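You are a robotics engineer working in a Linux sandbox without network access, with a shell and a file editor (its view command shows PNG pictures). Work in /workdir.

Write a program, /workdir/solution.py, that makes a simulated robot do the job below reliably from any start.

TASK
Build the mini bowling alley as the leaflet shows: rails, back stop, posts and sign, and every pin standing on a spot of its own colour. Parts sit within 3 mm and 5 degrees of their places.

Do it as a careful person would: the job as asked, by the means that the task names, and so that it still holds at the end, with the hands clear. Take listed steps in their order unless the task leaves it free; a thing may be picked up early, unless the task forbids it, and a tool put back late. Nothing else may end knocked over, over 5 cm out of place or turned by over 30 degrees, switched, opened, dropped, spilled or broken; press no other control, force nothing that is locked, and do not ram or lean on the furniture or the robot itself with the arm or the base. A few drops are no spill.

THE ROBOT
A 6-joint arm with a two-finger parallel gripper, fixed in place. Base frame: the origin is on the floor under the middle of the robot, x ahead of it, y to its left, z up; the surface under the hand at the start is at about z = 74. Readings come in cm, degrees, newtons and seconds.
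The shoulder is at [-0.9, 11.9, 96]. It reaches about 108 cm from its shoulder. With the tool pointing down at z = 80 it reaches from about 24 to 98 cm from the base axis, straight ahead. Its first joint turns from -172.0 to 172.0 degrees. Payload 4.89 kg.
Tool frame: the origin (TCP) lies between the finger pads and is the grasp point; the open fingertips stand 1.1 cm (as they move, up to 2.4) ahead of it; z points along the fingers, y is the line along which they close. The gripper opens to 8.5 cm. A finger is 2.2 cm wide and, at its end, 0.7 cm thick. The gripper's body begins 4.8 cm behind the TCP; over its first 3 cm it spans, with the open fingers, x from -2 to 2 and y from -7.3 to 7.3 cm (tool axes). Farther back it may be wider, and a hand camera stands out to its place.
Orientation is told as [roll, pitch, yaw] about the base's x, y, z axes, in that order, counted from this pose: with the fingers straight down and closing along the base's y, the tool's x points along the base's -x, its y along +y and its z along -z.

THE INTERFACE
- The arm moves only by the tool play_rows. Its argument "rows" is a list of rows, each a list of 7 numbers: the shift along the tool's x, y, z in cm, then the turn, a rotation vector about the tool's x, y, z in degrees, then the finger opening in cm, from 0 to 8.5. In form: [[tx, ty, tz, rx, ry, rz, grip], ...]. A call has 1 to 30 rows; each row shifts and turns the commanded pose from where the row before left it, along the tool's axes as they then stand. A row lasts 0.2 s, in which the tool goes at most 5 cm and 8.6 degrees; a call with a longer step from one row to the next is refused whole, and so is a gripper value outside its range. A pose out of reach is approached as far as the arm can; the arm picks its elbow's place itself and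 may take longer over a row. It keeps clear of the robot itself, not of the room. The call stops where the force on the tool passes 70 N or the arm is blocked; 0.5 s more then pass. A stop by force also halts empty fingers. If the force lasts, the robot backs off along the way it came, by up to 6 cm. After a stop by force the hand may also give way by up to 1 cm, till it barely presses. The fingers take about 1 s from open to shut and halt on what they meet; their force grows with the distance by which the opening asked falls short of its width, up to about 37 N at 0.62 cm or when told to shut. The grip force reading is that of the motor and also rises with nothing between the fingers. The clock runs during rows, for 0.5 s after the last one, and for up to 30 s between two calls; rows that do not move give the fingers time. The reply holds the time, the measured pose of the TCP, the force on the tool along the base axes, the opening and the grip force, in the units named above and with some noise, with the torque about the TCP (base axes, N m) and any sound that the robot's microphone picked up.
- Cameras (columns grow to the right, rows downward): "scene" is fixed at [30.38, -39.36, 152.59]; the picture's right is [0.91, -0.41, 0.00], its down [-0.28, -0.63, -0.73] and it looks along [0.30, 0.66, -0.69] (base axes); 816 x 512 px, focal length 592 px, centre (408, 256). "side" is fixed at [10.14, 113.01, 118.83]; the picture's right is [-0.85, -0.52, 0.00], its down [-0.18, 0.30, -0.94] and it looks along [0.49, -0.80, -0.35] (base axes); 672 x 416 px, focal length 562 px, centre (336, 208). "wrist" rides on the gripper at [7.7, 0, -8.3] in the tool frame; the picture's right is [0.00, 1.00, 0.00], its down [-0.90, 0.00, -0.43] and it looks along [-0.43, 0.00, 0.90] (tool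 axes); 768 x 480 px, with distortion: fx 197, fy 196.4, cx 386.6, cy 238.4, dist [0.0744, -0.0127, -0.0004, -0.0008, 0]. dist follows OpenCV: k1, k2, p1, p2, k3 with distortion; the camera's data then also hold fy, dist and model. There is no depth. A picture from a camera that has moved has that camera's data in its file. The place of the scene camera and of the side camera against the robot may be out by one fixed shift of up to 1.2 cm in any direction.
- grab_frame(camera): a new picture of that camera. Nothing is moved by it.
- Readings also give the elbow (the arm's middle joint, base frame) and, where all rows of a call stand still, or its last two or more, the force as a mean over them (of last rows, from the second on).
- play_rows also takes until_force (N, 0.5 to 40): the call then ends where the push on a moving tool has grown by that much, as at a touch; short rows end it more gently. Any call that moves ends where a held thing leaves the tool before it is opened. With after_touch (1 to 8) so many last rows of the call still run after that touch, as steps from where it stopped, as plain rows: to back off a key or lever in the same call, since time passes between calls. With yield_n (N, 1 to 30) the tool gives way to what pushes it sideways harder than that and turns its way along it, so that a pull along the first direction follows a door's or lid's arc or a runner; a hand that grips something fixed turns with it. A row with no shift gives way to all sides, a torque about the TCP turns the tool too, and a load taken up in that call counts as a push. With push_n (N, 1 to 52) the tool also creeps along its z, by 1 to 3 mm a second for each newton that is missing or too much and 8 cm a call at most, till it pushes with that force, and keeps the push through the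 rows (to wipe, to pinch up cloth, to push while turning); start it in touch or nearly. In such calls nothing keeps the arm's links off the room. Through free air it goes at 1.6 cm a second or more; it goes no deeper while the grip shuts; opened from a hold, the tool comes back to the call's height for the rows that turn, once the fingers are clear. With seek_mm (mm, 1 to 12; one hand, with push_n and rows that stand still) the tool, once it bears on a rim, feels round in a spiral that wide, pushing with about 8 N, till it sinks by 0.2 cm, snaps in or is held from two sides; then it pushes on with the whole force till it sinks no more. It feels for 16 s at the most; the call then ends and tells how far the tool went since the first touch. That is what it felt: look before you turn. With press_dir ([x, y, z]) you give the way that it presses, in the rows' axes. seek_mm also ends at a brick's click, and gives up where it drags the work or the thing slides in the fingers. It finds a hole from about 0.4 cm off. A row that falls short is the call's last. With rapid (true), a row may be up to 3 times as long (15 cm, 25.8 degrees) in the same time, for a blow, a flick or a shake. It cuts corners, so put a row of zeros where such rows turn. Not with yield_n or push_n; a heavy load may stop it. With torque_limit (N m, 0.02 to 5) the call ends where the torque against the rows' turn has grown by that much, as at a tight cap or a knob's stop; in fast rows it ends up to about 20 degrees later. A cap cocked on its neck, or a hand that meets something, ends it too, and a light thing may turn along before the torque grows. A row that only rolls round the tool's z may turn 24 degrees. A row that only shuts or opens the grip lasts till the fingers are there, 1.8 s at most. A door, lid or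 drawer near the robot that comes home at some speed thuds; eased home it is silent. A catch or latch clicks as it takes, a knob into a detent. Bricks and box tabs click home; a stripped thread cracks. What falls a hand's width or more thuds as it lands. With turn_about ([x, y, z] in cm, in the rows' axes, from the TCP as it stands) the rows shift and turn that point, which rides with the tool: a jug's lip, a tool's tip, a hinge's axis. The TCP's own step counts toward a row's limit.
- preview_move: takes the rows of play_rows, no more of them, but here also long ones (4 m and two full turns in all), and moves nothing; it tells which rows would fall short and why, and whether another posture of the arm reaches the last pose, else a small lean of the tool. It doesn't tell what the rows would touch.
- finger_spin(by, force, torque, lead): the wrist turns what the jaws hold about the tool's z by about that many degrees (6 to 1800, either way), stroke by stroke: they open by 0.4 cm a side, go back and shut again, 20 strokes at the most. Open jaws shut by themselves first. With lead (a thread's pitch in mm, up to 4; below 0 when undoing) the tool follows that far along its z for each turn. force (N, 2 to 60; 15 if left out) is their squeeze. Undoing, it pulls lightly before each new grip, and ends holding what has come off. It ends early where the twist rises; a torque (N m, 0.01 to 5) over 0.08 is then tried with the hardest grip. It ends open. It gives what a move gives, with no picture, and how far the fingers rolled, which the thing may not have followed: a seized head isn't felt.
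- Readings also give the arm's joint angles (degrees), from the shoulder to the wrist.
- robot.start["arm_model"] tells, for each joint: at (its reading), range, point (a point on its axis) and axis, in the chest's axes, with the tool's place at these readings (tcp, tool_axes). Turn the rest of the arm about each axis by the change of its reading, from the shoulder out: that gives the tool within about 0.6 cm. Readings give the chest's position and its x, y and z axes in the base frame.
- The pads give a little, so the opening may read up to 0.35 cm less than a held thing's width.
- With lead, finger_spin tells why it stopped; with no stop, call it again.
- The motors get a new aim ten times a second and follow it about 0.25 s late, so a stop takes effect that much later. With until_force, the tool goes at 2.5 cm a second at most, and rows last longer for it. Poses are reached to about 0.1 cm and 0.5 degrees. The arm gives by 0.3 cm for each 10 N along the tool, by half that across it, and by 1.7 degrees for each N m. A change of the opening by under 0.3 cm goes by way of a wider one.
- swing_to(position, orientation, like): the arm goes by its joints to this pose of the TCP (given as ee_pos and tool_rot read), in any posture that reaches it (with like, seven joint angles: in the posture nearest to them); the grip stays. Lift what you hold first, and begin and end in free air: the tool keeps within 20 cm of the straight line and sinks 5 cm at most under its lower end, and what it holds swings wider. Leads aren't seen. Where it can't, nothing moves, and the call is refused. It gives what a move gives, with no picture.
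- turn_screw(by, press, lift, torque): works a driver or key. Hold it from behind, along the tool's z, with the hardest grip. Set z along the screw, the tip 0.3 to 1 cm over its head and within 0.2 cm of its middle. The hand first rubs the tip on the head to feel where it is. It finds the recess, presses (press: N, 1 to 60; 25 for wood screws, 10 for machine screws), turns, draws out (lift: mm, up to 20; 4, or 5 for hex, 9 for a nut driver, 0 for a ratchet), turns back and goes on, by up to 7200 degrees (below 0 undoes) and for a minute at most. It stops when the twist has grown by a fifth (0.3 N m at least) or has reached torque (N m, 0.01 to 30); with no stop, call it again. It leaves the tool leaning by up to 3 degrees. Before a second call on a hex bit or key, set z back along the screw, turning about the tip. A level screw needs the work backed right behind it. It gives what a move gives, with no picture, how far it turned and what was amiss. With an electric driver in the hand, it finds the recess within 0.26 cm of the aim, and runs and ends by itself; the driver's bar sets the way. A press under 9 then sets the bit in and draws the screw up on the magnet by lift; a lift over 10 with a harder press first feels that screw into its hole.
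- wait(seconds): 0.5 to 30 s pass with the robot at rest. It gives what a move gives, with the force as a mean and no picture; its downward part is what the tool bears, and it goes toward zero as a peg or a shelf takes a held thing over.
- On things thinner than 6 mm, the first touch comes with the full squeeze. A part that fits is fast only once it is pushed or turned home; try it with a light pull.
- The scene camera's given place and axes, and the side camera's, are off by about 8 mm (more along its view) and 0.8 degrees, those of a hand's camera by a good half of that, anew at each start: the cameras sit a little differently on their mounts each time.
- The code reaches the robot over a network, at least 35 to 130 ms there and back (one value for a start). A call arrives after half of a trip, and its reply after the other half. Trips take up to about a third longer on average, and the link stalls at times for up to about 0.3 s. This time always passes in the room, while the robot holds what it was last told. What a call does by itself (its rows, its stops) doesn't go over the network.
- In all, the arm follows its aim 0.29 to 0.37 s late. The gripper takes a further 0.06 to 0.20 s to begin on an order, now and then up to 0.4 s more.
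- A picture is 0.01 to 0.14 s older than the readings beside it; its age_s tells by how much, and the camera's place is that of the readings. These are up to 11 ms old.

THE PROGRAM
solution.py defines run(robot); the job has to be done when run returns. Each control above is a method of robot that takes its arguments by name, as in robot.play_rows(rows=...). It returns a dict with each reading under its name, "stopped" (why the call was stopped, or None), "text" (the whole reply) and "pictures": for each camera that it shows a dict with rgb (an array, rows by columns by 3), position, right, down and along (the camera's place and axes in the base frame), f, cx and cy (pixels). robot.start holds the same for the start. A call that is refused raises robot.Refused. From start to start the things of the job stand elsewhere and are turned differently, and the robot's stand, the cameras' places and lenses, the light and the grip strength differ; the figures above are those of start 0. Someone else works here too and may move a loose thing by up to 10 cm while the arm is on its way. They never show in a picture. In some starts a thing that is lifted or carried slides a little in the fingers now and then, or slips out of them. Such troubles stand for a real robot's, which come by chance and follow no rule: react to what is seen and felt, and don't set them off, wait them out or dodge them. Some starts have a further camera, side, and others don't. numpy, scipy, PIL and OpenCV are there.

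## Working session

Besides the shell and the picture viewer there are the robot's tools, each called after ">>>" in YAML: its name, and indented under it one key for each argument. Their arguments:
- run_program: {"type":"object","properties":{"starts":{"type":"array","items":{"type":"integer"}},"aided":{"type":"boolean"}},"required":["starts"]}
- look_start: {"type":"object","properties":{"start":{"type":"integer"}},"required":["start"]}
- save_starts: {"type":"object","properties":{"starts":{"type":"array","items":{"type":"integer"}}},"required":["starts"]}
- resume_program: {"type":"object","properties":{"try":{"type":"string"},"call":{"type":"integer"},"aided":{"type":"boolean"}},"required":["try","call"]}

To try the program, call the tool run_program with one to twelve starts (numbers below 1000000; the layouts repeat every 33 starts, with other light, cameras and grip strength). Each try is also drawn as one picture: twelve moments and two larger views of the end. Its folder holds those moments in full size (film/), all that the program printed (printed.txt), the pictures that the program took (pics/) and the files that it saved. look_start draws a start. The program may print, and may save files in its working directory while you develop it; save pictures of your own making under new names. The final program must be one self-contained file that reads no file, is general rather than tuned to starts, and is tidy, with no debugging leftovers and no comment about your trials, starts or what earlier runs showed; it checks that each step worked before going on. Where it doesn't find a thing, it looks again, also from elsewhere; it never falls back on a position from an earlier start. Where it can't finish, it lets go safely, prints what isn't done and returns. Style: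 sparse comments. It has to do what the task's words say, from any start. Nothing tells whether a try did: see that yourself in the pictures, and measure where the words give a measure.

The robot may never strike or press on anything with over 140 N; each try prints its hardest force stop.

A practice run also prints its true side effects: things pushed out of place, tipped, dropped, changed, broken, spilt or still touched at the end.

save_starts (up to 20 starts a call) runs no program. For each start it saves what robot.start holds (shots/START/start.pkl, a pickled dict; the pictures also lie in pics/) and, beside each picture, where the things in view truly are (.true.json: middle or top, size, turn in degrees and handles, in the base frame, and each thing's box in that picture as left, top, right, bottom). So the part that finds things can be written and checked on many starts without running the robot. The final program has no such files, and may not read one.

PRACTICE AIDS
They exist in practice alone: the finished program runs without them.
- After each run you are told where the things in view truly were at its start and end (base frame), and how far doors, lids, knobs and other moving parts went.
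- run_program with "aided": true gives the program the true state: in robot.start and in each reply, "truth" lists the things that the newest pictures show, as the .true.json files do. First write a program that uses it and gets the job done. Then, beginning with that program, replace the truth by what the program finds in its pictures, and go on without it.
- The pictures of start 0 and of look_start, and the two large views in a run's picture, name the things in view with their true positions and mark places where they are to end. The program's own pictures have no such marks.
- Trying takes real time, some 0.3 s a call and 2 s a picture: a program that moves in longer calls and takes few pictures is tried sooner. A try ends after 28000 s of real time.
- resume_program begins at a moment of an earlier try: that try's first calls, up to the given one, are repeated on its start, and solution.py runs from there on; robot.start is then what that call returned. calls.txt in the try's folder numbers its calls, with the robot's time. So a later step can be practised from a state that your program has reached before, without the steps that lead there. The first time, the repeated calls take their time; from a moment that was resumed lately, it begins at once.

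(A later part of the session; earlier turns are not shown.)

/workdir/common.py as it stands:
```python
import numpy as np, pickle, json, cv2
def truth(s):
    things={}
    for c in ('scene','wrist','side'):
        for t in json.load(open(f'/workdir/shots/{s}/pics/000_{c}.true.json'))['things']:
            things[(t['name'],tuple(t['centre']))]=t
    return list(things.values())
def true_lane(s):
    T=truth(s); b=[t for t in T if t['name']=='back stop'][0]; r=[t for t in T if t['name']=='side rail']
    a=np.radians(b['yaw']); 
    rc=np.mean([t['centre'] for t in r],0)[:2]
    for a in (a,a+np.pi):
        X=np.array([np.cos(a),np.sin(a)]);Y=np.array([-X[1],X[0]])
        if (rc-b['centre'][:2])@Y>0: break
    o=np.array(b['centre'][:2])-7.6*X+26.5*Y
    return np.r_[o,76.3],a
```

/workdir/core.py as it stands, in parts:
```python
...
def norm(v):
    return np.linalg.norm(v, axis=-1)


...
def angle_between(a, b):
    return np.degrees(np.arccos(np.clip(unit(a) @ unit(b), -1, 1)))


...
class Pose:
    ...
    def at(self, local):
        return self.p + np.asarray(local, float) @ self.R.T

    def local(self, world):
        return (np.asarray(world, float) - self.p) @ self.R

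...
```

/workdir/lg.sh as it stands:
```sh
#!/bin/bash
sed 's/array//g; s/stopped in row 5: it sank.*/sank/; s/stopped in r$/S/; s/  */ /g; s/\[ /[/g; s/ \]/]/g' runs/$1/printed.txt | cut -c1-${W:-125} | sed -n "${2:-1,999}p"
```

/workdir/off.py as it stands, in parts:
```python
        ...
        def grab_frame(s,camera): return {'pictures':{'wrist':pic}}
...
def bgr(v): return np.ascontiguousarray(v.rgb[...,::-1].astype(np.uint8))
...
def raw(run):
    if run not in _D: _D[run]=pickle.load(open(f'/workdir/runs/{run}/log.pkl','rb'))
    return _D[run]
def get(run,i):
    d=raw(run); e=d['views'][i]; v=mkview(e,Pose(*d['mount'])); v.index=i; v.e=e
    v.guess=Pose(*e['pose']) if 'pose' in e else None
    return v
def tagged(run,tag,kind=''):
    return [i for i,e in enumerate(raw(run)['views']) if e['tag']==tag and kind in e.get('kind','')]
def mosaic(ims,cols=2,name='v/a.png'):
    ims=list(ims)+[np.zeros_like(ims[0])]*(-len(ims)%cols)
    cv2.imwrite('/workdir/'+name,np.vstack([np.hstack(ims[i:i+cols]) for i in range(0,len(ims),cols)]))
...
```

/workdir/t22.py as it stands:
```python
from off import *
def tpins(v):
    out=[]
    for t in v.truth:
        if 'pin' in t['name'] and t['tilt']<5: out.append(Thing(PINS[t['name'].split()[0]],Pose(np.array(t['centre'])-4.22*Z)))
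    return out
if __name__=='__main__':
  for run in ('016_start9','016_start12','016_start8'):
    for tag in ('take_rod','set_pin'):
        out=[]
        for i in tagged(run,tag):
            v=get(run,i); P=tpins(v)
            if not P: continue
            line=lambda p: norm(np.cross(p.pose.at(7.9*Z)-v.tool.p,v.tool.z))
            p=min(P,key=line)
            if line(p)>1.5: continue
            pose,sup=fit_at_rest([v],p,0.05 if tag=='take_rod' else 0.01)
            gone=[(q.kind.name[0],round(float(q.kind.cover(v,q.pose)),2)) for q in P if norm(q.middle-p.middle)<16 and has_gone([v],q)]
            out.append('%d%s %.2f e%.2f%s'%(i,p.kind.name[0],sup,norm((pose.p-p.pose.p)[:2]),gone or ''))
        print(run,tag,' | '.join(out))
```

>>> run_program:
  starts: [8,9,25,4]
  aided: true

```text
start 8: the program ran to its end; ended at 690 s after 399 calls; force stops 0; side effects: none; picture: runs/017_start8/film.png
truly, at the start (base frame, cm): side rail middle [71.8, 26.0, 78.2], turned -90.0 degrees; side rail middle [76.0, 26.0, 78.2], turned -90.0 degrees; back stop middle [65.0, -0.5, 79.3], turned 0.0 degrees; dowel post middle [60.0, -12.5, 81.6], turned -90.0 degrees; dowel post middle [66.0, -12.5, 81.6], turned -90.0 degrees; strike sign middle [65.7, -4.2, 77.6], turned 173.0 degrees; red bottle pin middle [51.7, 59.1, 79.1], turned 64.0 degrees; yellow bottle pin middle [70.2, 73.3, 75.5], turned 177.0 degrees; yellow bottle pin middle [57.4, 58.2, 79.1], turned 176.0 degrees; green bottle pin middle [46.8, 75.5, 75.5], turned 2.0 degrees; green bottle pin middle [65.1, 61.4, 79.1], turned -70.0 degrees; green bottle pin middle [71.7, 54.4, 79.1], turned -13.0 degrees; blue bottle pin middle [47.7, 51.7, 79.1], turned -11.0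 degrees; blue bottle pin middle [52.5, 67.6, 79.1], turned 88.0 degrees; blue bottle pin middle [80.8, 55.3, 78.3], turned 130.0 degrees; blue bottle pin middle [60.4, 51.2, 79.1], turned -76.0 degrees
truly, at the end (base frame, cm): side rail middle [47.5, 26.7, 78.4], turned -90.0 degrees; side rail middle [67.1, 26.8, 78.4], turned -90.0 degrees; back stop middle [57.3, 9.1, 80.4], turned 0.0 degrees; dowel post middle [50.2, 6.0, 83.0], turned -30.0 degrees; dowel post middle [64.2, 6.0, 83.0], turned -90.0 degrees; strike sign middle [57.3, 5.9, 88.5], turned 0.0 degrees; red bottle pin middle [57.2, 24.8, 80.5], turned 64.0 degrees; yellow bottle pin middle [70.2, 73.3, 75.5], turned 177.0 degrees; yellow bottle pin middle [55.1, 20.8, 80.5], turned -155.0 degrees; green bottle pin middle [61.8, 17.0, 80.5], turned 176.0 degrees; green bottle pin middle [57.3, 17.0, 80.5], turned -100.0 degrees; green bottle pin middle [52.7, 16.9, 80.5], turned 32.0 degrees; blue bottle pin middle [63.9, 13.1, 80.5], turned -85.0 degrees; blue bottle pin middle [50.3, 13.0, 80.5], turned -17.0 degrees; blue bottle pin middle [55.0, 13.0, 80.5], turned 100.0 degrees; blue bottle pin middle [59.5, 13.0, 80.5], turned -90.0 degrees
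 3.6 e[-0.01  0.11  0.05] t0.0/0
[389 c248 p83] lower short 0.01 F [-0.4  0.6  0.3] stopped in r
[395 c253 p85] take green pin [14.57 28.5  -1.41] tilt 0 open 3.6 e[0.08 0.03 0.05] t0.0/0
[406 c261 p86] lower short -0.03 F [ 0.4 -0.3  0.5] stopped in r
[418 c272 p91] pins b*(-0.16,0.05) b*(0.02,-0.01) b*(0.04,-0.03) b*(-0.13,0.11) g(7.90,35.53) gL(-10.21,45.38) y(0.17,32.28) yL(12.81,43.24) r(-5.49,33.19) g(-5.76,-9.05)
[421 c274 p92] take green pin [-5.7  -9.05  0.  ] tilt 0 open 3.6 e[ 0.04 -0.03  0.06] t0.0/0
[428 c282 p93] lower short 0.01 F [ 0.1 -0.3  0.5] stopped in r
[433 c287 p95] take green pin [ 7.99 35.49 -1.41] tilt 0 open 3.6 e[0.09 0.02 0.05] t0.0/0
[443 c295 p96] lower short 0.00 F [-0.2  0.8  1.3] stopped in r
[450 c300 p98] take green pin [-10.26  45.41  -0.76] tilt 90 open 3.6 e[-0.01  0.07 -0.03] t91.0/90
[459 c307 p100] load green pin d [ 0. -0. -0.] [-0.  0. -0.] at [-2.93  7.87 11.66] e[ 0.08  0.   -0.02] t89.8/89
[463 c310 p100] lower short -0.08 F [ 0.4  0.5 -0.3] stopped in r
[471 c316 p102] take green pin [-3.1   7.94  1.41] tilt 55 open 3.6 e[-0.04 -0.08 -0.05] t89.6/90
[483 c324 p104] load green pin None at [ 4.49 -9.   10.04] e[ 0.01  0.04 -0.11] t0.3/0
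[487 c327 p104] lower short -0.08 F [0.3 0.2 0.5] stopped in r
[492 c332 p106] take yellow pin [ 0.17 32.33 -1.41] tilt 0 open 3.6 e[-0.02  0.06  0.05] t0.2/0
[502 c340 p107] lower short 0.00 F [-0.4 -1.   0.7] stopped in r
[509 c345 p109] take red pin [-5.51 33.23 -1.41] tilt 0 open 3.6 e[-0.01  0.05  0.05] t0.0/0
[519 c353 p110] lower short -0.01 F [0.4 0.1 0.9] stopped in r
pin: no room for the hand
[524 c356 p111] let_go
[535 c366 p115] pins b*(-0.12,0.07) b*(0.03,0.03) b*(0.06,-0.01) b*(-0.11,0.10) g*(0.07,0.11) g*(0.06,0.15) y*(0.09,-0.02) yL(12.81,43.24) r*(0.04,-0.01) g*(-0.00,-0.01)
pin: no room for the hand
[541 c366 p115] let_go
[553 c376 p119] pins b*(-0.12,0.07) b*(-0.00,-0.05) b*(0.01,0.01) b(6.57,-12.74) g*(0.01,0.11) g*(0.03,0.16) y*(0.10,-0.01) yL(12.81,43.24) r*(0.02,-0.04) g*(-0.09,-0.07)
pin: no room for the hand
[555 c376 p119] let_go
[567 c386 p123] pins b*(-0.11,0.02) b*(-0.02,-0.06) b*(0.01,-0.05) b*(-0.15,0.08) g*(0.03,0.08) g*(0.00,0.12) y*(0.11,-0.07) yL(12.81,43.24) r(0.19,-1.34) g*(-0.09,-0.09)
[570 c388 p124] take red pin [ 0.11 -1.27 -0.03] tilt 0 open 3.6 e[ 0.   -0.02  0.03] t0.6/0
[578 c396 p125] lower short -0.02 F [ 0.2 -0.6 -0.6] stopped in r
pin: no room for the hand
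[583 c399 p126] let_go
[583 c399 p126] ABORT troubles
[583 c399 p126] end

start 9: the program ran to its end; ended at 665 s after 387 calls; force stops 0; side effects: none; picture: runs/017_start9/film.png
truly, at the start (base frame, cm): side rail middle [71.8, 16.0, 78.2], turned -90.0 degrees; side rail middle [76.0, 16.0, 78.2], turned -90.0 degrees; back stop middle [65.0, -10.5, 79.3], turned 0.0 degrees; dowel post middle [60.0, -22.5, 81.6], turned -90.0 degrees; dowel post middle [66.0, -22.5, 81.6], turned -90.0 degrees; strike sign middle [54.4, -30.5, 77.3], turned 40.0 degrees; red bottle pin middle [59.0, 50.5, 79.1], turned -1.0 degrees; yellow bottle pin middle [48.7, 63.8, 75.5], turned -143.0 degrees; yellow bottle pin middle [48.2, 45.0, 79.1], turned -112.0 degrees; green bottle pin middle [53.0, 50.9, 79.1], turned 163.0 degrees; green bottle pin middle [82.7, 52.5, 78.2], turned 100.0 degrees; green bottle pin middle [65.9, 62.6, 78.2], turned -48.0 degrees; blue bottle pin middle [60.8, 42.5, 79.1], turned -81.0 degrees; blue bottle pin middle [51.4, 70.2, 75.5], turned -16.0 degrees; blue bottle pin middle [72.3, 45.4, 79.1], turned -79.0 degrees; blue bottle pin middle [75.8, 53.7, 79.1], turned 111.0 degrees
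truly, at the end (base frame, cm): side rail middle [47.6, 16.6, 78.4], turned -90.0 degrees; side rail middle [67.2, 16.4, 78.4], turned -90.0 degrees; back stop middle [57.3, -1.1, 80.4], turned 0.0 degrees; dowel post middle [50.2, -4.3, 83.0], turned 149.0 degrees; dowel post middle [64.2, -4.3, 83.0], turned -91.0 degrees; strike sign middle [57.2, -4.4, 88.5], turned 0.0 degrees; red bottle pin middle [57.2, 14.4, 80.5], turned 26.0 degrees; yellow bottle pin middle [59.7, 10.6, 80.5], turned -81.0 degrees; yellow bottle pin middle [55.0, 10.6, 80.5], turned -82.0 degrees; green bottle pin middle [57.3, 6.6, 80.5], turned 147.0 degrees; green bottle pin middle [61.7, 6.7, 80.5], turned 70.0 degrees; green bottle pin middle [52.7, 6.6, 80.5], turned -31.0 degrees; blue bottle pin middle [59.5, 2.6, 80.5], turned -89.0 degrees; blue bottle pin middle [64.1, 2.7, 80.5], turned 86.0 degrees; blue bottle pin middle [50.6, 2.7, 80.5], turned -35.0 degrees; blue bottle pin middle [55.0, 2.8, 80.5], turned 111.0 degrees
 38.28 -1.48] tilt 0 open 3.6 e[-0.02  0.12 -0.03] t0.2/0
[365 c228 p79] lower short -0.12 F [-0.1  0.3  0.2] stopped in r
[370 c233 p81] take blue pin [ 3.29 26.95 -1.4 ] tilt 0 open 3.6 e[-0.02  0.1   0.05] t0.0/0
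[381 c241 p82] lower short 0.05 F [-0.3 -0.5 -1.1] stopped in r
[387 c246 p84] take blue pin [-7.42 50.4  -0.79] tilt 90 open 3.6 e[ 0.   -0.01 -0.01] t90.3/90
[396 c253 p86] load blue pin d [-0. -0. -0.] [-0. -0. -0.] at [-3.08  7.98 11.39] e[ 0.01 -0.05  0.  ] t89.8/89
[400 c256 p86] lower short -0.02 F [-0.6  0.2  0.4] stopped in r
[406 c261 p88] take blue pin [-3.2   7.92  1.37] tilt 44 open 3.6 e[-0.21 -0.11 -0.09] t89.3/90
[417 c268 p90] load blue pin d [ 0. -0. -0.] [0. 0. 0.] at [  6.81 -12.85  10.05] e[ 0.05  0.07 -0.11] t0.2/0
[420 c271 p90] lower short -0.15 F [ 0.3 -0.5  0.5] stopped in r
[422 c273 p90] lower short -0.17 F [ 0.4 -0.7  0.6] stopped in r
[429 c278 p92] take green pin [ 8.4  47.08 -2.3 ] tilt 0 open 3.6 e[0.11 0.09 0.05] t0.0/0
[439 c286 p93] lower short 0.28 F [ 0.5 -0.2  0.4] stopped in r
[445 c291 p95] take green pin [-4.52 35.33 -1.4 ] tilt 0 open 3.6 e[0.01 0.13 0.05] t0.0/0
[454 c299 p96] lower short 0.27 F [-0.   0.4  0.7] stopped in r
[461 c304 p98] take green pin [25.15 37.02 -2.3 ] tilt 15 open 3.6 e[-0.    0.03  0.05] t0.0/0
[471 c312 p99] lower short 0.00 F [ 0.2 -0.6  1.2] stopped in r
[477 c317 p101] take yellow pin [-9.24 29.35 -1.4 ] tilt 0 open 3.6 e[0.06 0.08 0.05] t0.0/0
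[486 c325 p102] lower short 0.04 F [-0.7 -0.5  0.8] stopped in r
[492 c330 p104] take yellow pin [-6.32 44.79 -0.8 ] tilt 55 open 3.6 e[ 0.01  0.08 -0.  ] t90.0/90
[502 c337 p106] load yellow pin None at [ 2.27 -5.1  10.07] e[-0.06  0.05  0.02] t0.1/0
[506 c340 p106] lower short 0.06 F [-0.41  0.9   0.2 ] stopped in r
[511 c345 p108] take red pin [ 1.42 34.86 -1.4 ] tilt 0 open 3.6 e[-0.05  0.02  0.05] t0.0/0
[522 c353 p109] lower short 0.01 F [-0.2 -0.3 -0.2] stopped in r
[539 c364 p114] pins b*(0.14,-0.04) b*(0.09,0.05) b*(0.10,-0.01) g*(-0.02,-0.04) g*(0.05,-0.00) g*(-0.03,0.05) y*(-0.02,0.02) y*(0.14,0.10) b*(-0.03,-0.07) r(1.71,-1.26)
[543 c366 p115] take red pin [ 1.74 -1.28  0.  ] tilt 0 open 3.6 e[ 0.05 -0.02  0.05] t0.0/0
[552 c374 p116] lower short -0.04 F [-0.3 -0.1  0.1] stopped in r
[563 c385 p121] pins b*(0.10,-0.05) b*(0.04,0.02) b*(0.06,0.00) g*(-0.05,-0.04) g*(0.04,-0.01) g*(-0.04,0.08) y*(-0.04,0.03) y*(0.14,0.13) b*(-0.01,-0.06) r*(-0.06,-0.02)
[563 c385 p121] let_go
The bowling alley is built.
[565 c387 p121] end

start 25: the program ran to its end; ended at 617 s after 347 calls; force stops 0; side effects: none; picture: runs/017_start25/film.png
truly, at the start (base frame, cm): side rail middle [81.8, 21.0, 78.2], turned -90.0 degrees; side rail middle [86.0, 21.0, 78.2], turned -90.0 degrees; back stop middle [75.0, -5.5, 79.3], turned 0.0 degrees; dowel post middle [70.0, -17.5, 81.6], turned -90.0 degrees; dowel post middle [76.0, -17.5, 81.6], turned -90.0 degrees; strike sign middle [65.8, -12.6, 77.6], turned 1.0 degrees; red bottle pin middle [70.4, 47.8, 79.1], turned 10.0 degrees; yellow bottle pin middle [73.3, 61.8, 79.1], turned -107.0 degrees; yellow bottle pin middle [67.7, 56.3, 79.1], turned -91.0 degrees; green bottle pin middle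 [66.4, 62.9, 79.1], turned -48.0 degrees; green bottle pin middle [92.9, 52.3, 75.5], turned 88.0 degrees; green bottle pin middle [81.7, 62.9, 79.1], turned -177.0 degrees; blue bottle pin middle [58.3, 47.7, 79.1], turned -143.0 degrees; blue bottle pin middle [72.0, 54.3, 79.1], turned -90.0 degrees; blue bottle pin middle [65.3, 71.6, 78.2], turned -25.0 degrees; blue bottle pin middle [51.7, 57.8, 75.5], turned 90.0 degrees
truly, at the end (base frame, cm): side rail middle [57.7, 22.0, 78.4], turned -91.0 degrees; side rail middle [77.2, 21.5, 78.4], turned -91.0 degrees; back stop middle [67.0, 4.1, 80.4], turned -1.0 degrees; dowel post middle [74.0, 0.8, 83.0], turned -91.0 degrees; dowel post middle [60.1, 1.1, 83.0], turned -91.0 degrees; strike sign middle [67.0, 1.0, 88.5], turned -1.0 degrees; red bottle pin middle [70.4, 47.8, 79.1], turned 10.0 degrees; yellow bottle pin middle [73.3, 61.8, 79.1], turned -107.0 degrees; yellow bottle pin middle [67.7, 56.3, 79.1], turned -91.0 degrees; green bottle pin middle [62.7, 11.9, 80.5], turned -17.0 degrees; green bottle pin middle [92.9, 52.3, 75.5], turned 88.0 degrees; green bottle pin middle [67.2, 11.9, 80.5], turned 91.0 degrees; blue bottle pin middle [65.0, 8.2, 80.5], turned -144.0 degrees; blue bottle pin middle [60.3, 8.2, 80.5], turned -61.0 degrees; blue bottle pin middle [69.4, 7.9, 80.5], turned 78.0 degrees; blue bottle pin middle [73.9, 7.9, 80.5], turned 82.0 degrees
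2 -1.31] t2.1/0 dyaw -0.2
[347 c198 p73] panel sign True [  0.08 -19.98   9.53] yaw 0.2 e[0.08 0.   0.06] t0.2/0 dyaw -0.0
[353 c202 p75] take blue pin [ 3.81 33.51 -1.39] tilt 0 open 3.6 e[0.01 0.09 0.05] t0.0/0
[366 c210 p76] lower short 0.06 F [-0.42  0.69  0.6 ] stopped in r
[373 c215 p78] take blue pin [-9.77 26.6  -1.47] tilt 0 open 3.6 e[-0.01  0.06 -0.03] t0.4/0
[383 c223 p79] lower short -0.10 F [ 0.22 -1.1  -0.4 ] stopped in r
[390 c228 p81] take blue pin [-3.29 50.62 -2.29] tilt 15 open 3.6 e[-0.01  0.06  0.05] t0.0/0
[405 c237 p82] lower short -0.02 F [0.58 0.71 0.7 ] stopped in r
[416 c248 p87] pins b*(0.12,-0.03) b*(0.07,0.13) b*(0.03,0.06) bL(-12.35,36.54) g(13.31,42.31) g(-2.00,41.92) gL(20.52,31.99) y(4.90,41.01) y(-0.57,35.38) r(2.32,26.91)
[420 c250 p88] take blue pin [-12.28  36.63  -0.81] tilt 45 open 3.6 e[ 0.04  0.05 -0.01] t89.9/90
[436 c259 p90] lane moved [-0.04 -0.07  0.  ] -0.10
[437 c259 p90] load blue pin d [ 0. -0. -0.] [-0. -0. -0.] at [  6.77 -12.78  10.07] e[ 0.07 -0.03  0.  ] t0.1/0
[441 c262 p90] lower short -0.02 F [-0.79 -0.42  0.4 ] stopped in r
[447 c267 p92] take green pin [-2.   42.04 -1.39] tilt 0 open 3.6 e[0.03 0.09 0.05] t0.0/0
[458 c275 p93] lower short 0.17 F [0.49 0.51 0.2 ] stopped in r
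[465 c280 p95] take green pin [13.3  42.42 -1.45] tilt 30 open 3.6 e[ 0.04  0.09 -0.02] t0.2/0
[476 c288 p96] lower short -0.05 F [ 0.01 -0.4   0.  ] stopped in r
pin: no room for the hand
[480 c291 p97] let_go
[490 c301 p101] pins b(-6.55,-12.88) b(2.41,-12.66) b*(0.09,0.15) b*(0.00,0.13) g*(-0.01,0.01) g*(-0.00,-0.07) gL(20.50,32.09) y(4.87,41.09) y(-0.59,35.45) r(2.31,26.99)
[496 c303 p102] take blue pin [ -6.53 -12.88   0.  ] tilt 15 open 3.6 e[-0.02 -0.01  0.04] t0.0/0
[505 c311 p103] lower short 0.01 F [-0.1 -0.2  0.7] stopped in r
[510 c316 p105] take blue pin [  2.4  -12.65   0.  ] tilt 0 open 3.6 e[0.01 0.01 0.04] t0.0/0
[519 c324 p106] lower short 0.01 F [ 0.43 -1.09  0.6 ] stopped in r
pin: no room for the hand
[524 c327 p107] let_go
[536 c337 p111] pins b*(-0.08,0.04) b*(0.06,-0.05) b*(0.08,0.16) b*(0.01,0.10) g*(-0.09,-0.00) g*(-0.01,-0.08) gL(20.50,32.09) y(4.87,41.09) y(-0.59,35.45) r(2.31,26.99)
pin: no room for the hand
[541 c337 p111] let_go
[551 c347 p115] pins b*(-0.08,0.04) b*(0.06,-0.05) b*(0.08,0.16) g*(-0.09,-0.00) g*(-0.01,-0.08) gL(20.50,32.09) y(4.87,41.09) y(-0.59,35.45) r(2.31,26.99) b*(0.01,0.10)
pin: no room for the hand
[553 c347 p115] let_go
[553 c347 p115] ABORT troubles
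[553 c347 p115] end

start 4: the program ran to its end; ended at 656 s after 354 calls; force stops 0; side effects: none; picture: runs/017_start4/film.png
truly, at the start (base frame, cm): side rail middle [67.7, 47.9, 78.2], turned -45.0 degrees; side rail middle [70.7, 50.9, 78.2], turned -45.0 degrees; back stop middle [81.7, 24.4, 79.3], turned 45.0 degrees; dowel post middle [86.6, 12.4, 81.6], turned -45.0 degrees; dowel post middle [90.9, 16.6, 81.6], turned -45.0 degrees; strike sign middle [88.8, -1.6, 76.7], turned -150.0 degrees; red bottle pin middle [39.5, 61.9, 79.1], turned 56.0 degrees; yellow bottle pin middle [41.4, 67.8, 79.1], turned -17.0 degrees; yellow bottle pin middle [27.9, 51.7, 79.1], turned -94.0 degrees; green bottle pin middle [21.2, 70.0, 75.5], turned 43.0 degrees; green bottle pin middle [21.9, 60.2, 79.1], turned 170.0 degrees; green bottle pin middle [22.6, 72.8, 75.5], turned -137.0 degrees; blue bottle pin middle [11.2, 64.3, 78.2], turned 55.0 degrees; blue bottle pin middle [33.4, 59.7, 79.1], turned -34.0 degrees; blue bottle pin middle [57.9, 81.5, 78.2], turned -155.0 degrees; blue bottle pin middle [40.0, 78.8, 79.1], turned -38.0 degrees
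truly, at the end (base frame, cm): side rail middle [50.0, 31.4, 78.4], turned -45.0 degrees; side rail middle [63.8, 45.2, 78.4], turned -45.0 degrees; back stop middle [69.2, 25.8, 80.4], turned 45.0 degrees; dowel post middle [66.6, 18.6, 83.0], turned 165.0 degrees; dowel post middle [76.6, 28.4, 83.0], turned -45.0 degrees; strike sign middle [71.6, 23.5, 88.5], turned -135.0 degrees; red bottle pin middle [58.4, 36.9, 80.5], turned 57.0 degrees; yellow bottle pin middle [62.8, 35.7, 80.5], turned -18.0 degrees; yellow bottle pin middle [59.6, 32.5, 80.5], turned -65.0 degrees; green bottle pin middle [67.0, 34.4, 80.5], turned -88.0 degrees; green bottle pin middle [60.7, 28.2, 80.5], turned -162.0 degrees; green bottle pin middle [63.8, 31.3, 80.5], turned 73.0 degrees; blue bottle pin middle [68.2, 30.2, 80.5], turned 55.0 degrees; blue bottle pin middle [61.8, 23.9, 80.5], turned 26.0 degrees; blue bottle pin middle [65.2, 26.9, 80.5], turned 161.0 degrees; blue bottle pin middle [71.4, 33.4, 80.5], turned -128.0 degrees
0.   -0.15 -0.  ] at [  0.02 -20.07  16.46] e[-0.   -0.04 -0.05] t0.3/0 dyaw -0.1
[324 c193 p69] lower short -0.01 F [-0.07 -0.64  0.9 ] stopped in r
[325 c194 p70] load sign d [-0. -0.  0.] [0. 0. 0.] at [  0.04 -20.     9.44] e[0.02 0.04 0.03] t0.2/0 dyaw -0.1
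[333 c201 p72] panel sign True [  0.02 -19.95   9.53] yaw -179.9 e[0.05 0.01 0.12] t0.2/0 dyaw 0.0
[339 c205 p74] take blue pin [-1.57 32.61 -1.44] tilt 0 open 3.6 e[ 0.02 -0.03  0.05] t0.3/0
[351 c213 p75] lower short -0.06 F [-0.49 -1.06  0.4 ] stopped in r
[358 c218 p77] take blue pin [31.12 30.89 -2.34] tilt 15 open 3.6 e[-0.05  0.09  0.05] t0.0/0
[372 c227 p78] lower short -0.03 F [0.42 0.28 0.5 ] stopped in r
[377 c232 p80] take blue pin [-14.04  51.49  -2.34] tilt 0 open 3.6 e[ 0.02 -0.07  0.05] t0.0/0
[390 c241 p81] lower short -0.07 F [-0.14 -0.57  1.3 ] stopped in r
[395 c246 p83] take blue pin [16.61 41.57 -1.44] tilt 0 open 3.6 e[0.03 0.05 0.04] t0.1/0
[406 c254 p84] lower short -0.03 F [ 0.14 -1.13  0.2 ] stopped in r
[411 c259 p86] take green pin [-9.28 41.12 -1.44] tilt 0 open 3.6 e[0.09 0.01 0.05] t0.0/0
[424 c267 p87] lower short -0.05 F [-0.28 -0.42  0.2 ] stopped in r
[433 c272 p89] take green pin [-0.16 45.26 -0.8 ] tilt 65 open 2.4000000000000004 e[-0.03 -0.03  0.01] t90.3/90
[445 c280 p91] load green pin d [ 0.  0. -0.] [-0. -0.  0.] at [ 0.05 -9.02  9.94] e[-0.03  0.05  0.03] t0.2/1
[449 c283 p91] lower short -0.00 F [ 0.64 -0.21  0.8 ] stopped in r
[456 c289 p93] take green pin [-3.19 44.11 -0.87] tilt 54 open 3.6 e[-0.03  0.17 -0.01] t89.6/90
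[469 c297 p95] load green pin None at [ 4.48 -9.08 10.11] e[ 0.04 -0.01  0.2 ] t0.3/0
[473 c300 p95] lower short 0.14 F [-0.28  0.14  0.  ] stopped in r
[478 c305 p97] take yellow pin [-11.12  30.87  -1.44] tilt 0 open 3.6 e[0.   0.02 0.05] t0.0/0
[488 c313 p98] lower short -0.06 F [-0.42 -0.43 -0.2 ] stopped in r
[493 c318 p100] take yellow pin [ 9.74 32.81 -1.44] tilt 0 open 3.6 e[-0.07  0.08  0.05] t0.0/0
[503 c326 p101] lower short -0.05 F [ 0.92 -0.63  0.  ] stopped in r
[505 c328 p101] lower short -0.05 F [ 0.   -0.42  0.4 ] stopped in r
[510 c333 p103] take red pin [ 4.29 30.   -1.44] tilt 0 open 3.6 e[-0.01  0.11  0.05] t0.0/0
[521 c341 p104] lower short -0.04 F [ 0.57 -0.85  1.1 ] stopped in r
[537 c352 p109] pins b*(0.07,-0.06) b*(0.10,0.14) b*(-0.02,0.10) b*(0.00,0.11) g*(0.06,0.01) g*(-0.12,0.04) g*(-0.03,0.07) y*(0.05,0.04) y*(0.07,0.03) r*(0.06,-0.02)
[537 c352 p109] let_go
The bowling alley is built.
[539 c354 p109] end
```

```bash
cd /workdir && cat > mv.py <<'EOF'
# truth history: which things moved between logged pictures
import sys
from off import *
run=sys.argv[1]; d=raw(run); lane=Pose(*d['lane']); prev=None
lo,hi=(int(sys.argv[2]),int(sys.argv[3])) if len(sys.argv)>2 else (0,999)
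for i,e in enumerate(d['views']):
    T=e['truth'] or []
    if prev is not None and lo<=i<=hi:
        out=[]
        for t in T:
            c=[p for p in prev if p['name']==t['name']]
            if not c: continue
            p=min(c,key=lambda p:norm(np.array(p['centre'])-t['centre'])); dd=norm(np.array(p['centre'])-t['centre'])
            if dd>0.12: out.append('%s %s->%s'%(t['name'][:8],lane.local(p['centre']) if dd<4 else '..',lane.local(t['centre'])))
        if out: print(i,e['tag'],'tool',lane.local(e['tool'][0]),'|',' '.join(out))
    prev=(prev or [])
    prev=[p for p in prev if not any(t['name']==p['name'] and norm(np.array(p['centre'])-t['centre'])<0.12 for t in T)]+T if False else (T if len(T)>=len(prev)-3 else prev)
EOF
python mv.py 017_start9 105 121; python mv.py 017_start8 84 92; python - <<'EOF'
from off import *
e=raw('017_start9')['views'][109]; print(len(e['truth']), e['truth'][0])
EOF
```

```text
105 look_at_load tool [ 3.01 -3.8  18.74] | yellow b ..->[ 2.32 -5.15 14.3 ]
106 set_pin tool [ 5.17 -0.15 11.57] | yellow b ..->[ 2.42 -5.05  4.2 ]
109 set_pin tool [-0.04 -1.28 13.58] | red bott ..->[ 1.7  -1.26  4.2 ]
116 set_pin tool [-0.02 -1.14 13.62] | red bott [ 1.7  -1.26  4.3 ]->[-0.1  -1.27  4.2 ]
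86 set_pin tool [-4.58 -8.97 13.61] | green bo ..->[-5.74 -9.01  4.19]
16 {'name': 'side rail', 'centre': [47.6, 16.6, 78.4], 'size': [38.4, 0.3, 6.1], 'yaw': -90.0, 'tilt': 0, 'foot_top_z': [75.4, 81.5]}
```

```bash
cd /workdir && cat > t26.py <<'EOF'
from t22 import *
ims=[]
for run,ii in (('017_start9',(107,108,109)),('017_start8',(84,85,86))):
  lane=Pose(*raw(run)['lane'])
  for i in ii:
    v=get(run,i); im=bgr(v)
    p=min(tpins(v),key=lambda p:norm(p.pose.at(7.9*Z)-v.tool.p))
    print(run,i,v.tag,'open %.2f'%v.opening,'top in tool',v.tool.local(p.pose.at(8.47*Z)),'tool y in lane',v.tool.y@lane.R)
    ims.append(cv2.resize(im[120:400,220:560],None,fx=1.5,fy=1.5))
mosaic(ims,3)
EOF
python t26.py; grep -n "" runs/017_start9/calls.txt | sed -n 345,357p | cut -c1-260
```

```text
017_start9 107 take_rod open 3.59 top in tool [0.12 0.03 5.41] tool y in lane [-0.87  0.49 -0.  ]
017_start9 108 take open 1.84 top in tool [-0.03 -0.09  0.03] tool y in lane [-0.87  0.49 -0.  ]
017_start9 109 set_pin open 3.60 top in tool [-0.   -1.73  5.13] tool y in lane [-1. -0. -0.]
017_start8 84 take_rod open 3.56 top in tool [-0.04  0.05  5.35] tool y in lane [ 0.71 -0.71  0.  ]
017_start8 85 take open 1.84 top in tool [-0.13 -0.04  0.06] tool y in lane [ 0.71 -0.71  0.  ]
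017_start8 86 set_pin open 3.56 top in tool [-0.06 -1.15  5.17] tool y in lane [ 1.  0. -0.]
345:345 603.3 s grab_frame
346:346 604.5 s play_rows
347:347 607.3 s play_rows
348:348 608.8 s play_rows
349:349 608.9 s grab_frame
350:350 610.8 s play_rows
351:351 615.5 s play_rows
352:352 616.9 s play_rows
353:353 618.9 s play_rows
354:354 620.1 s play_rows
355:355 621.8 s play_rows
356:356 621.8 s grab_frame
357:357 623.4 s play_rows
```

View /workdir/v/a.png

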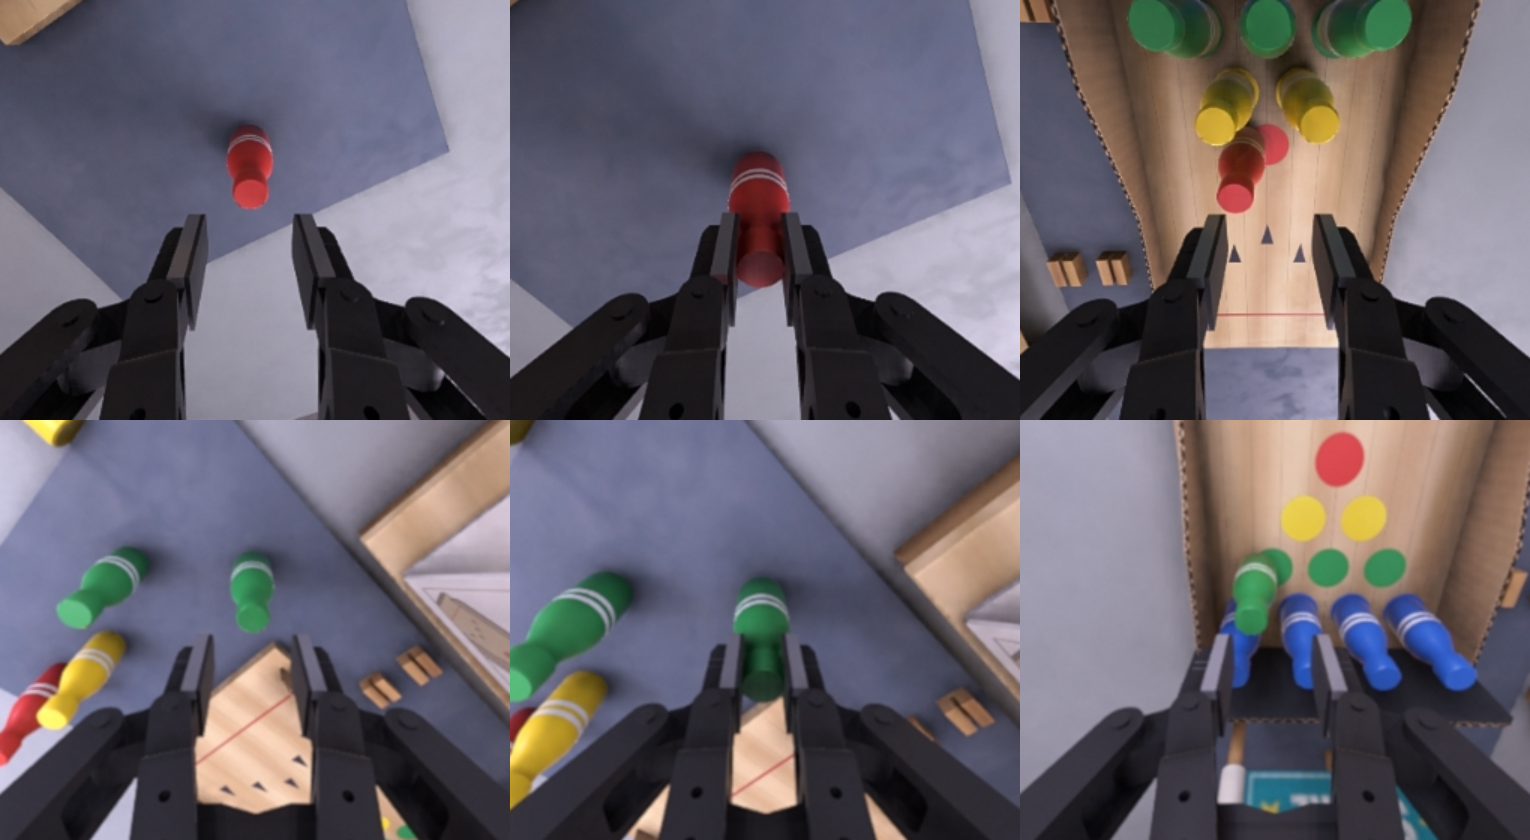

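```bash
cd /workdir && cat > t27.py <<'EOF'
from t22 import *
import sys,os
for run in sys.argv[1:]:
    d=raw(run); out=[]
    for i in tagged(run,'set_pin'):
        e=d['views'][i]; tool=Pose(*e['tool']); lane=Pose(*d['lane'])
        tops=[np.array(t['centre'])+3.7*Z for t in e['truth'] if 'pin' in t['name'] and t['tilt']<5]
        if not tops: continue
        q=min((tool.local(t) for t in tops),key=lambda q:norm(q-[0,0,5.7]))
        out.append('%d:(%.2f,%.2f)t%.0f'%(i,q[0],q[1],angle_between(tool.z,-Z)))
    print(run,' '.join(out))
EOF
python t27.py 016_start8 016_start9 016_start12 017_start4 017_start8 017_start9 017_start25; ls runs/017_start9; ./lg.sh 017_start8 | grep -n "lower" | tail -12
```

```text
016_start8 83:(0.22,-0.06)t0 90:(0.19,0.03)t15 97:(-0.02,-0.07)t0 109:(0.05,-0.07)t0 112:(0.17,-0.11)t0 115:(0.22,-0.11)t1
016_start9 123:(-0.99,0.15)t0 126:(0.09,0.06)t0 133:(-0.02,0.04)t0 141:(0.00,0.06)t0
016_start12 77:(-0.13,0.08)t0 80:(0.11,-0.13)t0 87:(0.01,0.02)t0 94:(0.03,-0.01)t0 101:(-0.11,0.05)t0 104:(-0.02,0.01)t0 122:(0.04,-0.09)t0 129:(-0.07,-0.03)t0 142:(0.11,0.79)t0 149:(-0.14,-1.20)t0 156:(0.12,-0.06)t0 159:(-0.10,0.06)t15 166:(-0.02,-0.02)t0 173:(0.22,-0.01)t15 180:(0.04,0.09)t0 187:(0.29,0.06)t15 194:(-0.02,-0.19)t0
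017_start4 75:(0.18,0.17)t0 78:(-0.23,-0.11)t15 81:(0.03,-0.04)t0 84:(0.08,-0.07)t0 87:(0.10,0.09)t0 91:(0.03,0.03)t65 95:(0.14,-0.04)t55 98:(0.12,-0.03)t0 101:(0.29,-0.05)t0 104:(0.08,-0.02)t0
017_start8 74:(0.01,-0.15)t0 77:(-0.20,0.00)t15 80:(-0.04,-0.13)t0 83:(-0.08,-0.08)t0 86:(-0.07,-1.15)t0 93:(0.01,0.02)t0 96:(0.05,-0.03)t0 100:(-11.52,14.94)t0 104:(0.32,-0.06)t55 107:(0.13,-0.13)t0 110:(0.07,0.00)t0 125:(0.06,0.04)t0
017_start9 76:(-0.22,-0.03)t0 79:(-0.09,0.02)t0 82:(-0.11,-0.04)t0 86:(-2.61,19.48)t0 90:(-0.49,0.03)t44 93:(-0.13,-0.03)t0 96:(-0.09,0.10)t0 99:(-0.03,-0.10)t15 102:(-0.12,-0.04)t0 106:(0.23,-0.06)t55 109:(0.00,-1.73)t0 116:(0.10,0.09)t0
017_start25 76:(-0.22,0.15)t0 79:(-0.05,0.16)t0 82:(-0.04,0.01)t15 90:(-0.31,0.05)t45 93:(-0.02,0.00)t0 96:(-0.05,0.03)t30 103:(0.04,-0.02)t15 106:(-0.11,0.04)t0
calls.txt
film
film.png
log.pkl
pics
printed.txt
solution.py
44:[355 c220 p77] lower short -0.02 F [0.5 -0.1 0.] S
45:[357 c222 p77] lower short -0.02 F [0.7 -0.4 -0.3] S
47:[373 c235 p80] lower short -0.02 F [1. -0. -0.1] S
49:[389 c248 p83] lower short 0.01 F [-0.4 0.6 0.3] S
51:[406 c261 p86] lower short -0.03 F [0.4 -0.3 0.5] S
54:[428 c282 p93] lower short 0.01 F [0.1 -0.3 0.5] S
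56:[443 c295 p96] lower short 0.00 F [-0.2 0.8 1.3] S
59:[463 c310 p100] lower short -0.08 F [0.4 0.5 -0.3] S
62:[487 c327 p104] lower short -0.08 F [0.3 0.2 0.5] S
64:[502 c340 p107] lower short 0.00 F [-0.4 -1. 0.7] S
66:[519 c353 p110] lower short -0.01 F [0.4 0.1 0.9] S
77:[578 c396 p125] lower short -0.02 F [0.2 -0.6 -0.6] S
```

```bash
cd /workdir && cp solution.py /tmp/sol_dev.py && cat > solution.py <<'EOF'
import numpy as np
np.set_printoptions(suppress=True, precision=2)
def run(robot):
    def look(tag, rep=None):
        t = [t for t in robot.grab_frame(camera='wrist')['truth'] if 'red' in t['name']][0]
        print(tag, t['centre'], t['tilt'], t['yaw'], rep and (rep['ee_pos'], rep['opening'], rep['gripper_force'], rep['ft_force'], rep['wrist_torque']))
        return np.array(t['centre'])
    r = robot.play_rows(rows=[[0,0,0,0,0,0,3.6]])
    look('open', r)
    look('open2')
    r = robot.play_rows(rows=[[0,0,-1.25,0,0,0,3.6]]*4+[[0,0,0,0,0,0,3.6]])
    look('up', r)
EOF
```

```text
(no output)
```

>>> resume_program:
  try: "017_start9"
  call: 353
  aided: true

```text
start 9: the program ran to its end; ended at 624 s after 5 calls; force stops 0; side effects: none; picture: runs/018_start9/film.png
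truly, at the start (base frame, cm): side rail middle [71.8, 16.0, 78.2], turned -90.0 degrees; side rail middle [76.0, 16.0, 78.2], turned -90.0 degrees; back stop middle [65.0, -10.5, 79.3], turned 0.0 degrees; dowel post middle [60.0, -22.5, 81.6], turned -90.0 degrees; dowel post middle [66.0, -22.5, 81.6], turned -90.0 degrees; strike sign middle [54.4, -30.5, 77.3], turned 40.0 degrees; red bottle pin middle [59.0, 50.5, 79.1], turned -1.0 degrees; yellow bottle pin middle [48.7, 63.8, 75.5], turned -143.0 degrees; yellow bottle pin middle [48.2, 45.0, 79.1], turned -112.0 degrees; green bottle pin middle [53.0, 50.9, 79.1], turned 163.0 degrees; green bottle pin middle [82.7, 52.5, 78.2], turned 100.0 degrees; green bottle pin middle [65.9, 62.6, 78.2], turned -48.0 degrees; blue bottle pin middle [60.8, 42.5, 79.1], turned -81.0 degrees; blue bottle pin middle [51.4, 70.2, 75.5], turned -16.0 degrees; blue bottle pin middle [72.3, 45.4, 79.1], turned -79.0 degrees; blue bottle pin middle [75.8, 53.7, 79.1], turned 111.0 degrees
truly, at the end (base frame, cm): side rail middle [47.3, 16.8, 78.4], turned -90.0 degrees; side rail middle [66.9, 16.8, 78.4], turned -90.0 degrees; back stop middle [57.2, -0.9, 80.4], turned 0.0 degrees; dowel post middle [50.3, -4.0, 83.0], turned 141.0 degrees; dowel post middle [71.8, -4.0, 77.7], turned -91.0 degrees; strike sign middle [54.4, -30.5, 77.3], turned 40.0 degrees; red bottle pin middle [57.2, 14.5, 80.5], turned 23.0 degrees; yellow bottle pin middle [59.0, 10.0, 80.5], turned -75.0 degrees; yellow bottle pin middle [55.0, 10.6, 80.5], turned -82.0 degrees; green bottle pin middle [57.1, 6.7, 80.5], turned 148.0 degrees; green bottle pin middle [61.6, 6.7, 80.5], turned 70.0 degrees; green bottle pin middle [65.9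, 62.6, 78.2], turned -48.0 degrees; blue bottle pin middle [60.8, 42.5, 79.1], turned -81.0 degrees; blue bottle pin middle [51.8, 70.1, 75.5], turned -16.0 degrees; blue bottle pin middle [72.3, 45.4, 79.1], turned -79.0 degrees; blue bottle pin middle [75.8, 53.7, 79.1], turned 111.0 degrees
open [57.2, 14.5, 80.5] 0 23.0 ([57.0, 14.72, 85.35], 3.6, 0.1, [-0.2, 0.1, 0.1], [0.03, 0.0, 0.0])
open2 [57.2, 14.5, 80.5] 0 23.0 None
up [57.2, 14.5, 80.5] 0 23.0 ([56.85, 14.73, 90.27], 3.6, 0.1, [-0.3, 0.3, 0.3], [0.01, 0.0, -0.01])
```

```bash
cd /workdir && cat > solution.py <<'EOF'
import numpy as np
from scipy.spatial.transform import Rotation
np.set_printoptions(suppress=True, precision=2)
def run(robot):
    rng = np.random.default_rng(1)
    S = {}
    def play(rows, **k):
        r = robot.play_rows(rows=[[float(x) for x in row] for row in rows], **k)
        S['p'] = np.array(r['ee_pos']); S['R'] = Rotation.from_euler('xyz', r['tool_rot'], degrees=True).as_matrix() @ np.diag([-1., 1, -1]); S['r'] = r
        return r
    def look():
        t = [t for t in robot.grab_frame(camera='wrist')['truth'] if 'red' in t['name']][0]
        S['t'] = t
        return np.array(t['centre'])
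    def goto(p, g, n=2, spin=0, **k):
        d = (np.array(p) - S['p']) @ S['R']
        rows = [[*(d / n), 0, 0, 0, g]] * n + ([[0, 0, 0, 0, 0, spin / 3, g]] * 3 if spin else [])
        return play(rows + ([] if k else [[0] * 6 + [g]]), **k)
    home = np.array([57.2, 20, 85.35]); play([[0] * 6 + [3.6]]); yaw = 0; out = []
    for i in range(70):
        c = look()
        if S['t']['tilt'] > 5: print('fell'); break
        goto([c[0], c[1], 90.3], 3.6)
        goto([c[0], c[1], 85.25], 3.6, 6)
        play([[0] * 6 + [0]])
        new = rng.uniform(-10, 10)
        goto(home + [0, 0, 2], 0, 4, spin=new - yaw); yaw = new
        goto(home + [0, 0, 1], 0, 1)
        r = goto(home - [0, 0, 0.7], 0, 8, until_force=4)
        a = look(); f = r['ft_force']; z = S['p'][2]
        play([[0] * 6 + [3.6]]); b = look()
        play([[0, 0, -1.25, 0, 0, 0, 3.6]] * 4 + [[0] * 6 + [3.6]]); c = look()
        d1, d2 = (b - a) @ S['R'], (c - b) @ S['R']
        if max(abs(d1).max(), abs(d2).max()) > 0.15: print(i, 'open', d1, 'up', d2, f, z, S['t'])
    print('cycles', i + 1)
EOF
```

```text
(no output)
```

>>> resume_program:
  try: "017_start9"
  call: 353
  aided: true

```text
start 9: the program ran to its end; ended at 1546 s after 841 calls; force stops 0; side effects: none; picture: runs/019_start9/film.png
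truly, at the start (base frame, cm): side rail middle [71.8, 16.0, 78.2], turned -90.0 degrees; side rail middle [76.0, 16.0, 78.2], turned -90.0 degrees; back stop middle [65.0, -10.5, 79.3], turned 0.0 degrees; dowel post middle [60.0, -22.5, 81.6], turned -90.0 degrees; dowel post middle [66.0, -22.5, 81.6], turned -90.0 degrees; strike sign middle [54.4, -30.5, 77.3], turned 40.0 degrees; red bottle pin middle [59.0, 50.5, 79.1], turned -1.0 degrees; yellow bottle pin middle [48.7, 63.8, 75.5], turned -143.0 degrees; yellow bottle pin middle [48.2, 45.0, 79.1], turned -112.0 degrees; green bottle pin middle [53.0, 50.9, 79.1], turned 163.0 degrees; green bottle pin middle [82.7, 52.5, 78.2], turned 100.0 degrees; green bottle pin middle [65.9, 62.6, 78.2], turned -48.0 degrees; blue bottle pin middle [60.8, 42.5, 79.1], turned -81.0 degrees; blue bottle pin middle [51.4, 70.2, 75.5], turned -16.0 degrees; blue bottle pin middle [72.3, 45.4, 79.1], turned -79.0 degrees; blue bottle pin middle [75.8, 53.7, 79.1], turned 111.0 degrees
truly, at the end (base frame, cm): side rail middle [47.5, 16.8, 78.4], turned -90.0 degrees; side rail middle [67.1, 16.8, 78.4], turned -90.0 degrees; back stop middle [57.2, -0.9, 80.4], turned 0.0 degrees; dowel post middle [50.3, -4.0, 83.0], turned 141.0 degrees; dowel post middle [71.9, -4.0, 77.7], turned -91.0 degrees; strike sign middle [54.4, -30.5, 77.3], turned 40.0 degrees; red bottle pin middle [57.4, 20.0, 80.5], turned 5.0 degrees; yellow bottle pin middle [59.0, 10.0, 80.5], turned -75.0 degrees; yellow bottle pin middle [55.0, 10.6, 80.5], turned -82.0 degrees; green bottle pin middle [57.1, 6.7, 80.5], turned 148.0 degrees; green bottle pin middle [61.6, 6.7, 80.5], turned 70.0 degrees; green bottle pin middle [65.9,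 62.6, 78.2], turned -48.0 degrees; blue bottle pin middle [60.8, 42.5, 79.1], turned -81.0 degrees; blue bottle pin middle [51.8, 70.1, 75.5], turned -16.0 degrees; blue bottle pin middle [72.3, 45.4, 79.1], turned -79.0 degrees; blue bottle pin middle [75.8, 53.7, 79.1], turned 111.0 degrees
14 open [ 0.01 -0.2   0.1 ] up [0. 0. 0.] [0.6, 0.2, 0.1] 85.25 {'name': 'red bottle pin', 'centre': [57.5, 19.9, 80.5], 'size': [3.0, 2.9, 8.5], 'yaw': 20.0, 'tilt': 0, 'foot_top_z': [76.3, 84.8]}
43 open [ 0.01 -0.2   0.1 ] up [0. 0. 0.] [-0.2, -0.1, 0.9] 85.29 {'name': 'red bottle pin', 'centre': [57.5, 20.2, 80.5], 'size': [3.0, 2.9, 8.5], 'yaw': 19.0, 'tilt': 0, 'foot_top_z': [76.3, 84.8]}
cycles 70
```

```bash
cd /workdir && sed -i 's/goto(\[c\[0\], c\[1\], 85.25\], 3.6, 6)/goto([c[0], c[1], 84.85], 3.6, 6); zg = S["p"][2]/; s/home = np.array(\[57.2, 20, 85.35\])/home = np.array([57.2, 20, 84.9])/; s/range(70)/range(45)/; s/f, z, S\[.t.\])/f, z, zg, r["opening"], S["t"]["tilt"])/' solution.py && grep -n "84\.\|zg" solution.py
```

```text
19:    home = np.array([57.2, 20, 84.9]); play([[0] * 6 + [3.6]]); yaw = 0; out = []
24:        goto([c[0], c[1], 84.85], 3.6, 6); zg = S["p"][2]
34:        if max(abs(d1).max(), abs(d2).max()) > 0.15: print(i, 'open', d1, 'up', d2, f, z, zg, r["opening"], S["t"]["tilt"])
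```

>>> resume_program:
  try: "017_start9"
  call: 353
  aided: true

```text
start 9: the program ran to its end; ended at 1215 s after 541 calls; force stops 0; side effects: none; picture: runs/020_start9/film.png
truly, at the start (base frame, cm): side rail middle [71.8, 16.0, 78.2], turned -90.0 degrees; side rail middle [76.0, 16.0, 78.2], turned -90.0 degrees; back stop middle [65.0, -10.5, 79.3], turned 0.0 degrees; dowel post middle [60.0, -22.5, 81.6], turned -90.0 degrees; dowel post middle [66.0, -22.5, 81.6], turned -90.0 degrees; strike sign middle [54.4, -30.5, 77.3], turned 40.0 degrees; red bottle pin middle [59.0, 50.5, 79.1], turned -1.0 degrees; yellow bottle pin middle [48.7, 63.8, 75.5], turned -143.0 degrees; yellow bottle pin middle [48.2, 45.0, 79.1], turned -112.0 degrees; green bottle pin middle [53.0, 50.9, 79.1], turned 163.0 degrees; green bottle pin middle [82.7, 52.5, 78.2], turned 100.0 degrees; green bottle pin middle [65.9, 62.6, 78.2], turned -48.0 degrees; blue bottle pin middle [60.8, 42.5, 79.1], turned -81.0 degrees; blue bottle pin middle [51.4, 70.2, 75.5], turned -16.0 degrees; blue bottle pin middle [72.3, 45.4, 79.1], turned -79.0 degrees; blue bottle pin middle [75.8, 53.7, 79.1], turned 111.0 degrees
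truly, at the end (base frame, cm): side rail middle [47.4, 16.8, 78.4], turned -90.0 degrees; side rail middle [67.0, 16.8, 78.4], turned -90.0 degrees; back stop middle [57.2, -0.9, 80.4], turned 0.0 degrees; dowel post middle [50.3, -4.0, 83.0], turned 141.0 degrees; dowel post middle [71.9, -4.0, 77.7], turned -91.0 degrees; strike sign middle [54.4, -30.5, 77.3], turned 40.0 degrees; red bottle pin middle [57.4, 20.0, 80.5], turned 8.0 degrees; yellow bottle pin middle [59.0, 10.0, 80.5], turned -75.0 degrees; yellow bottle pin middle [55.0, 10.6, 80.5], turned -82.0 degrees; green bottle pin middle [57.1, 6.7, 80.5], turned 148.0 degrees; green bottle pin middle [61.6, 6.7, 80.5], turned 70.0 degrees; green bottle pin middle [65.9, 62.6, 78.2], turned -48.0 degrees; blue bottle pin middle [60.8, 42.5, 79.1], turned -81.0 degrees; blue bottle pin middle [51.8, 70.1, 75.5], turned -16.0 degrees; blue bottle pin middle [72.3, 45.4, 79.1], turned -79.0 degrees; blue bottle pin middle [75.8, 53.7, 79.1], turned 111.0 degrees
3 open [ 0.13 -1.04  0.02] up [ 0.03 -0.41  0.11] [-1.1, -0.5, 1.1] 84.87 84.89 1.76 0
cycles 45
```

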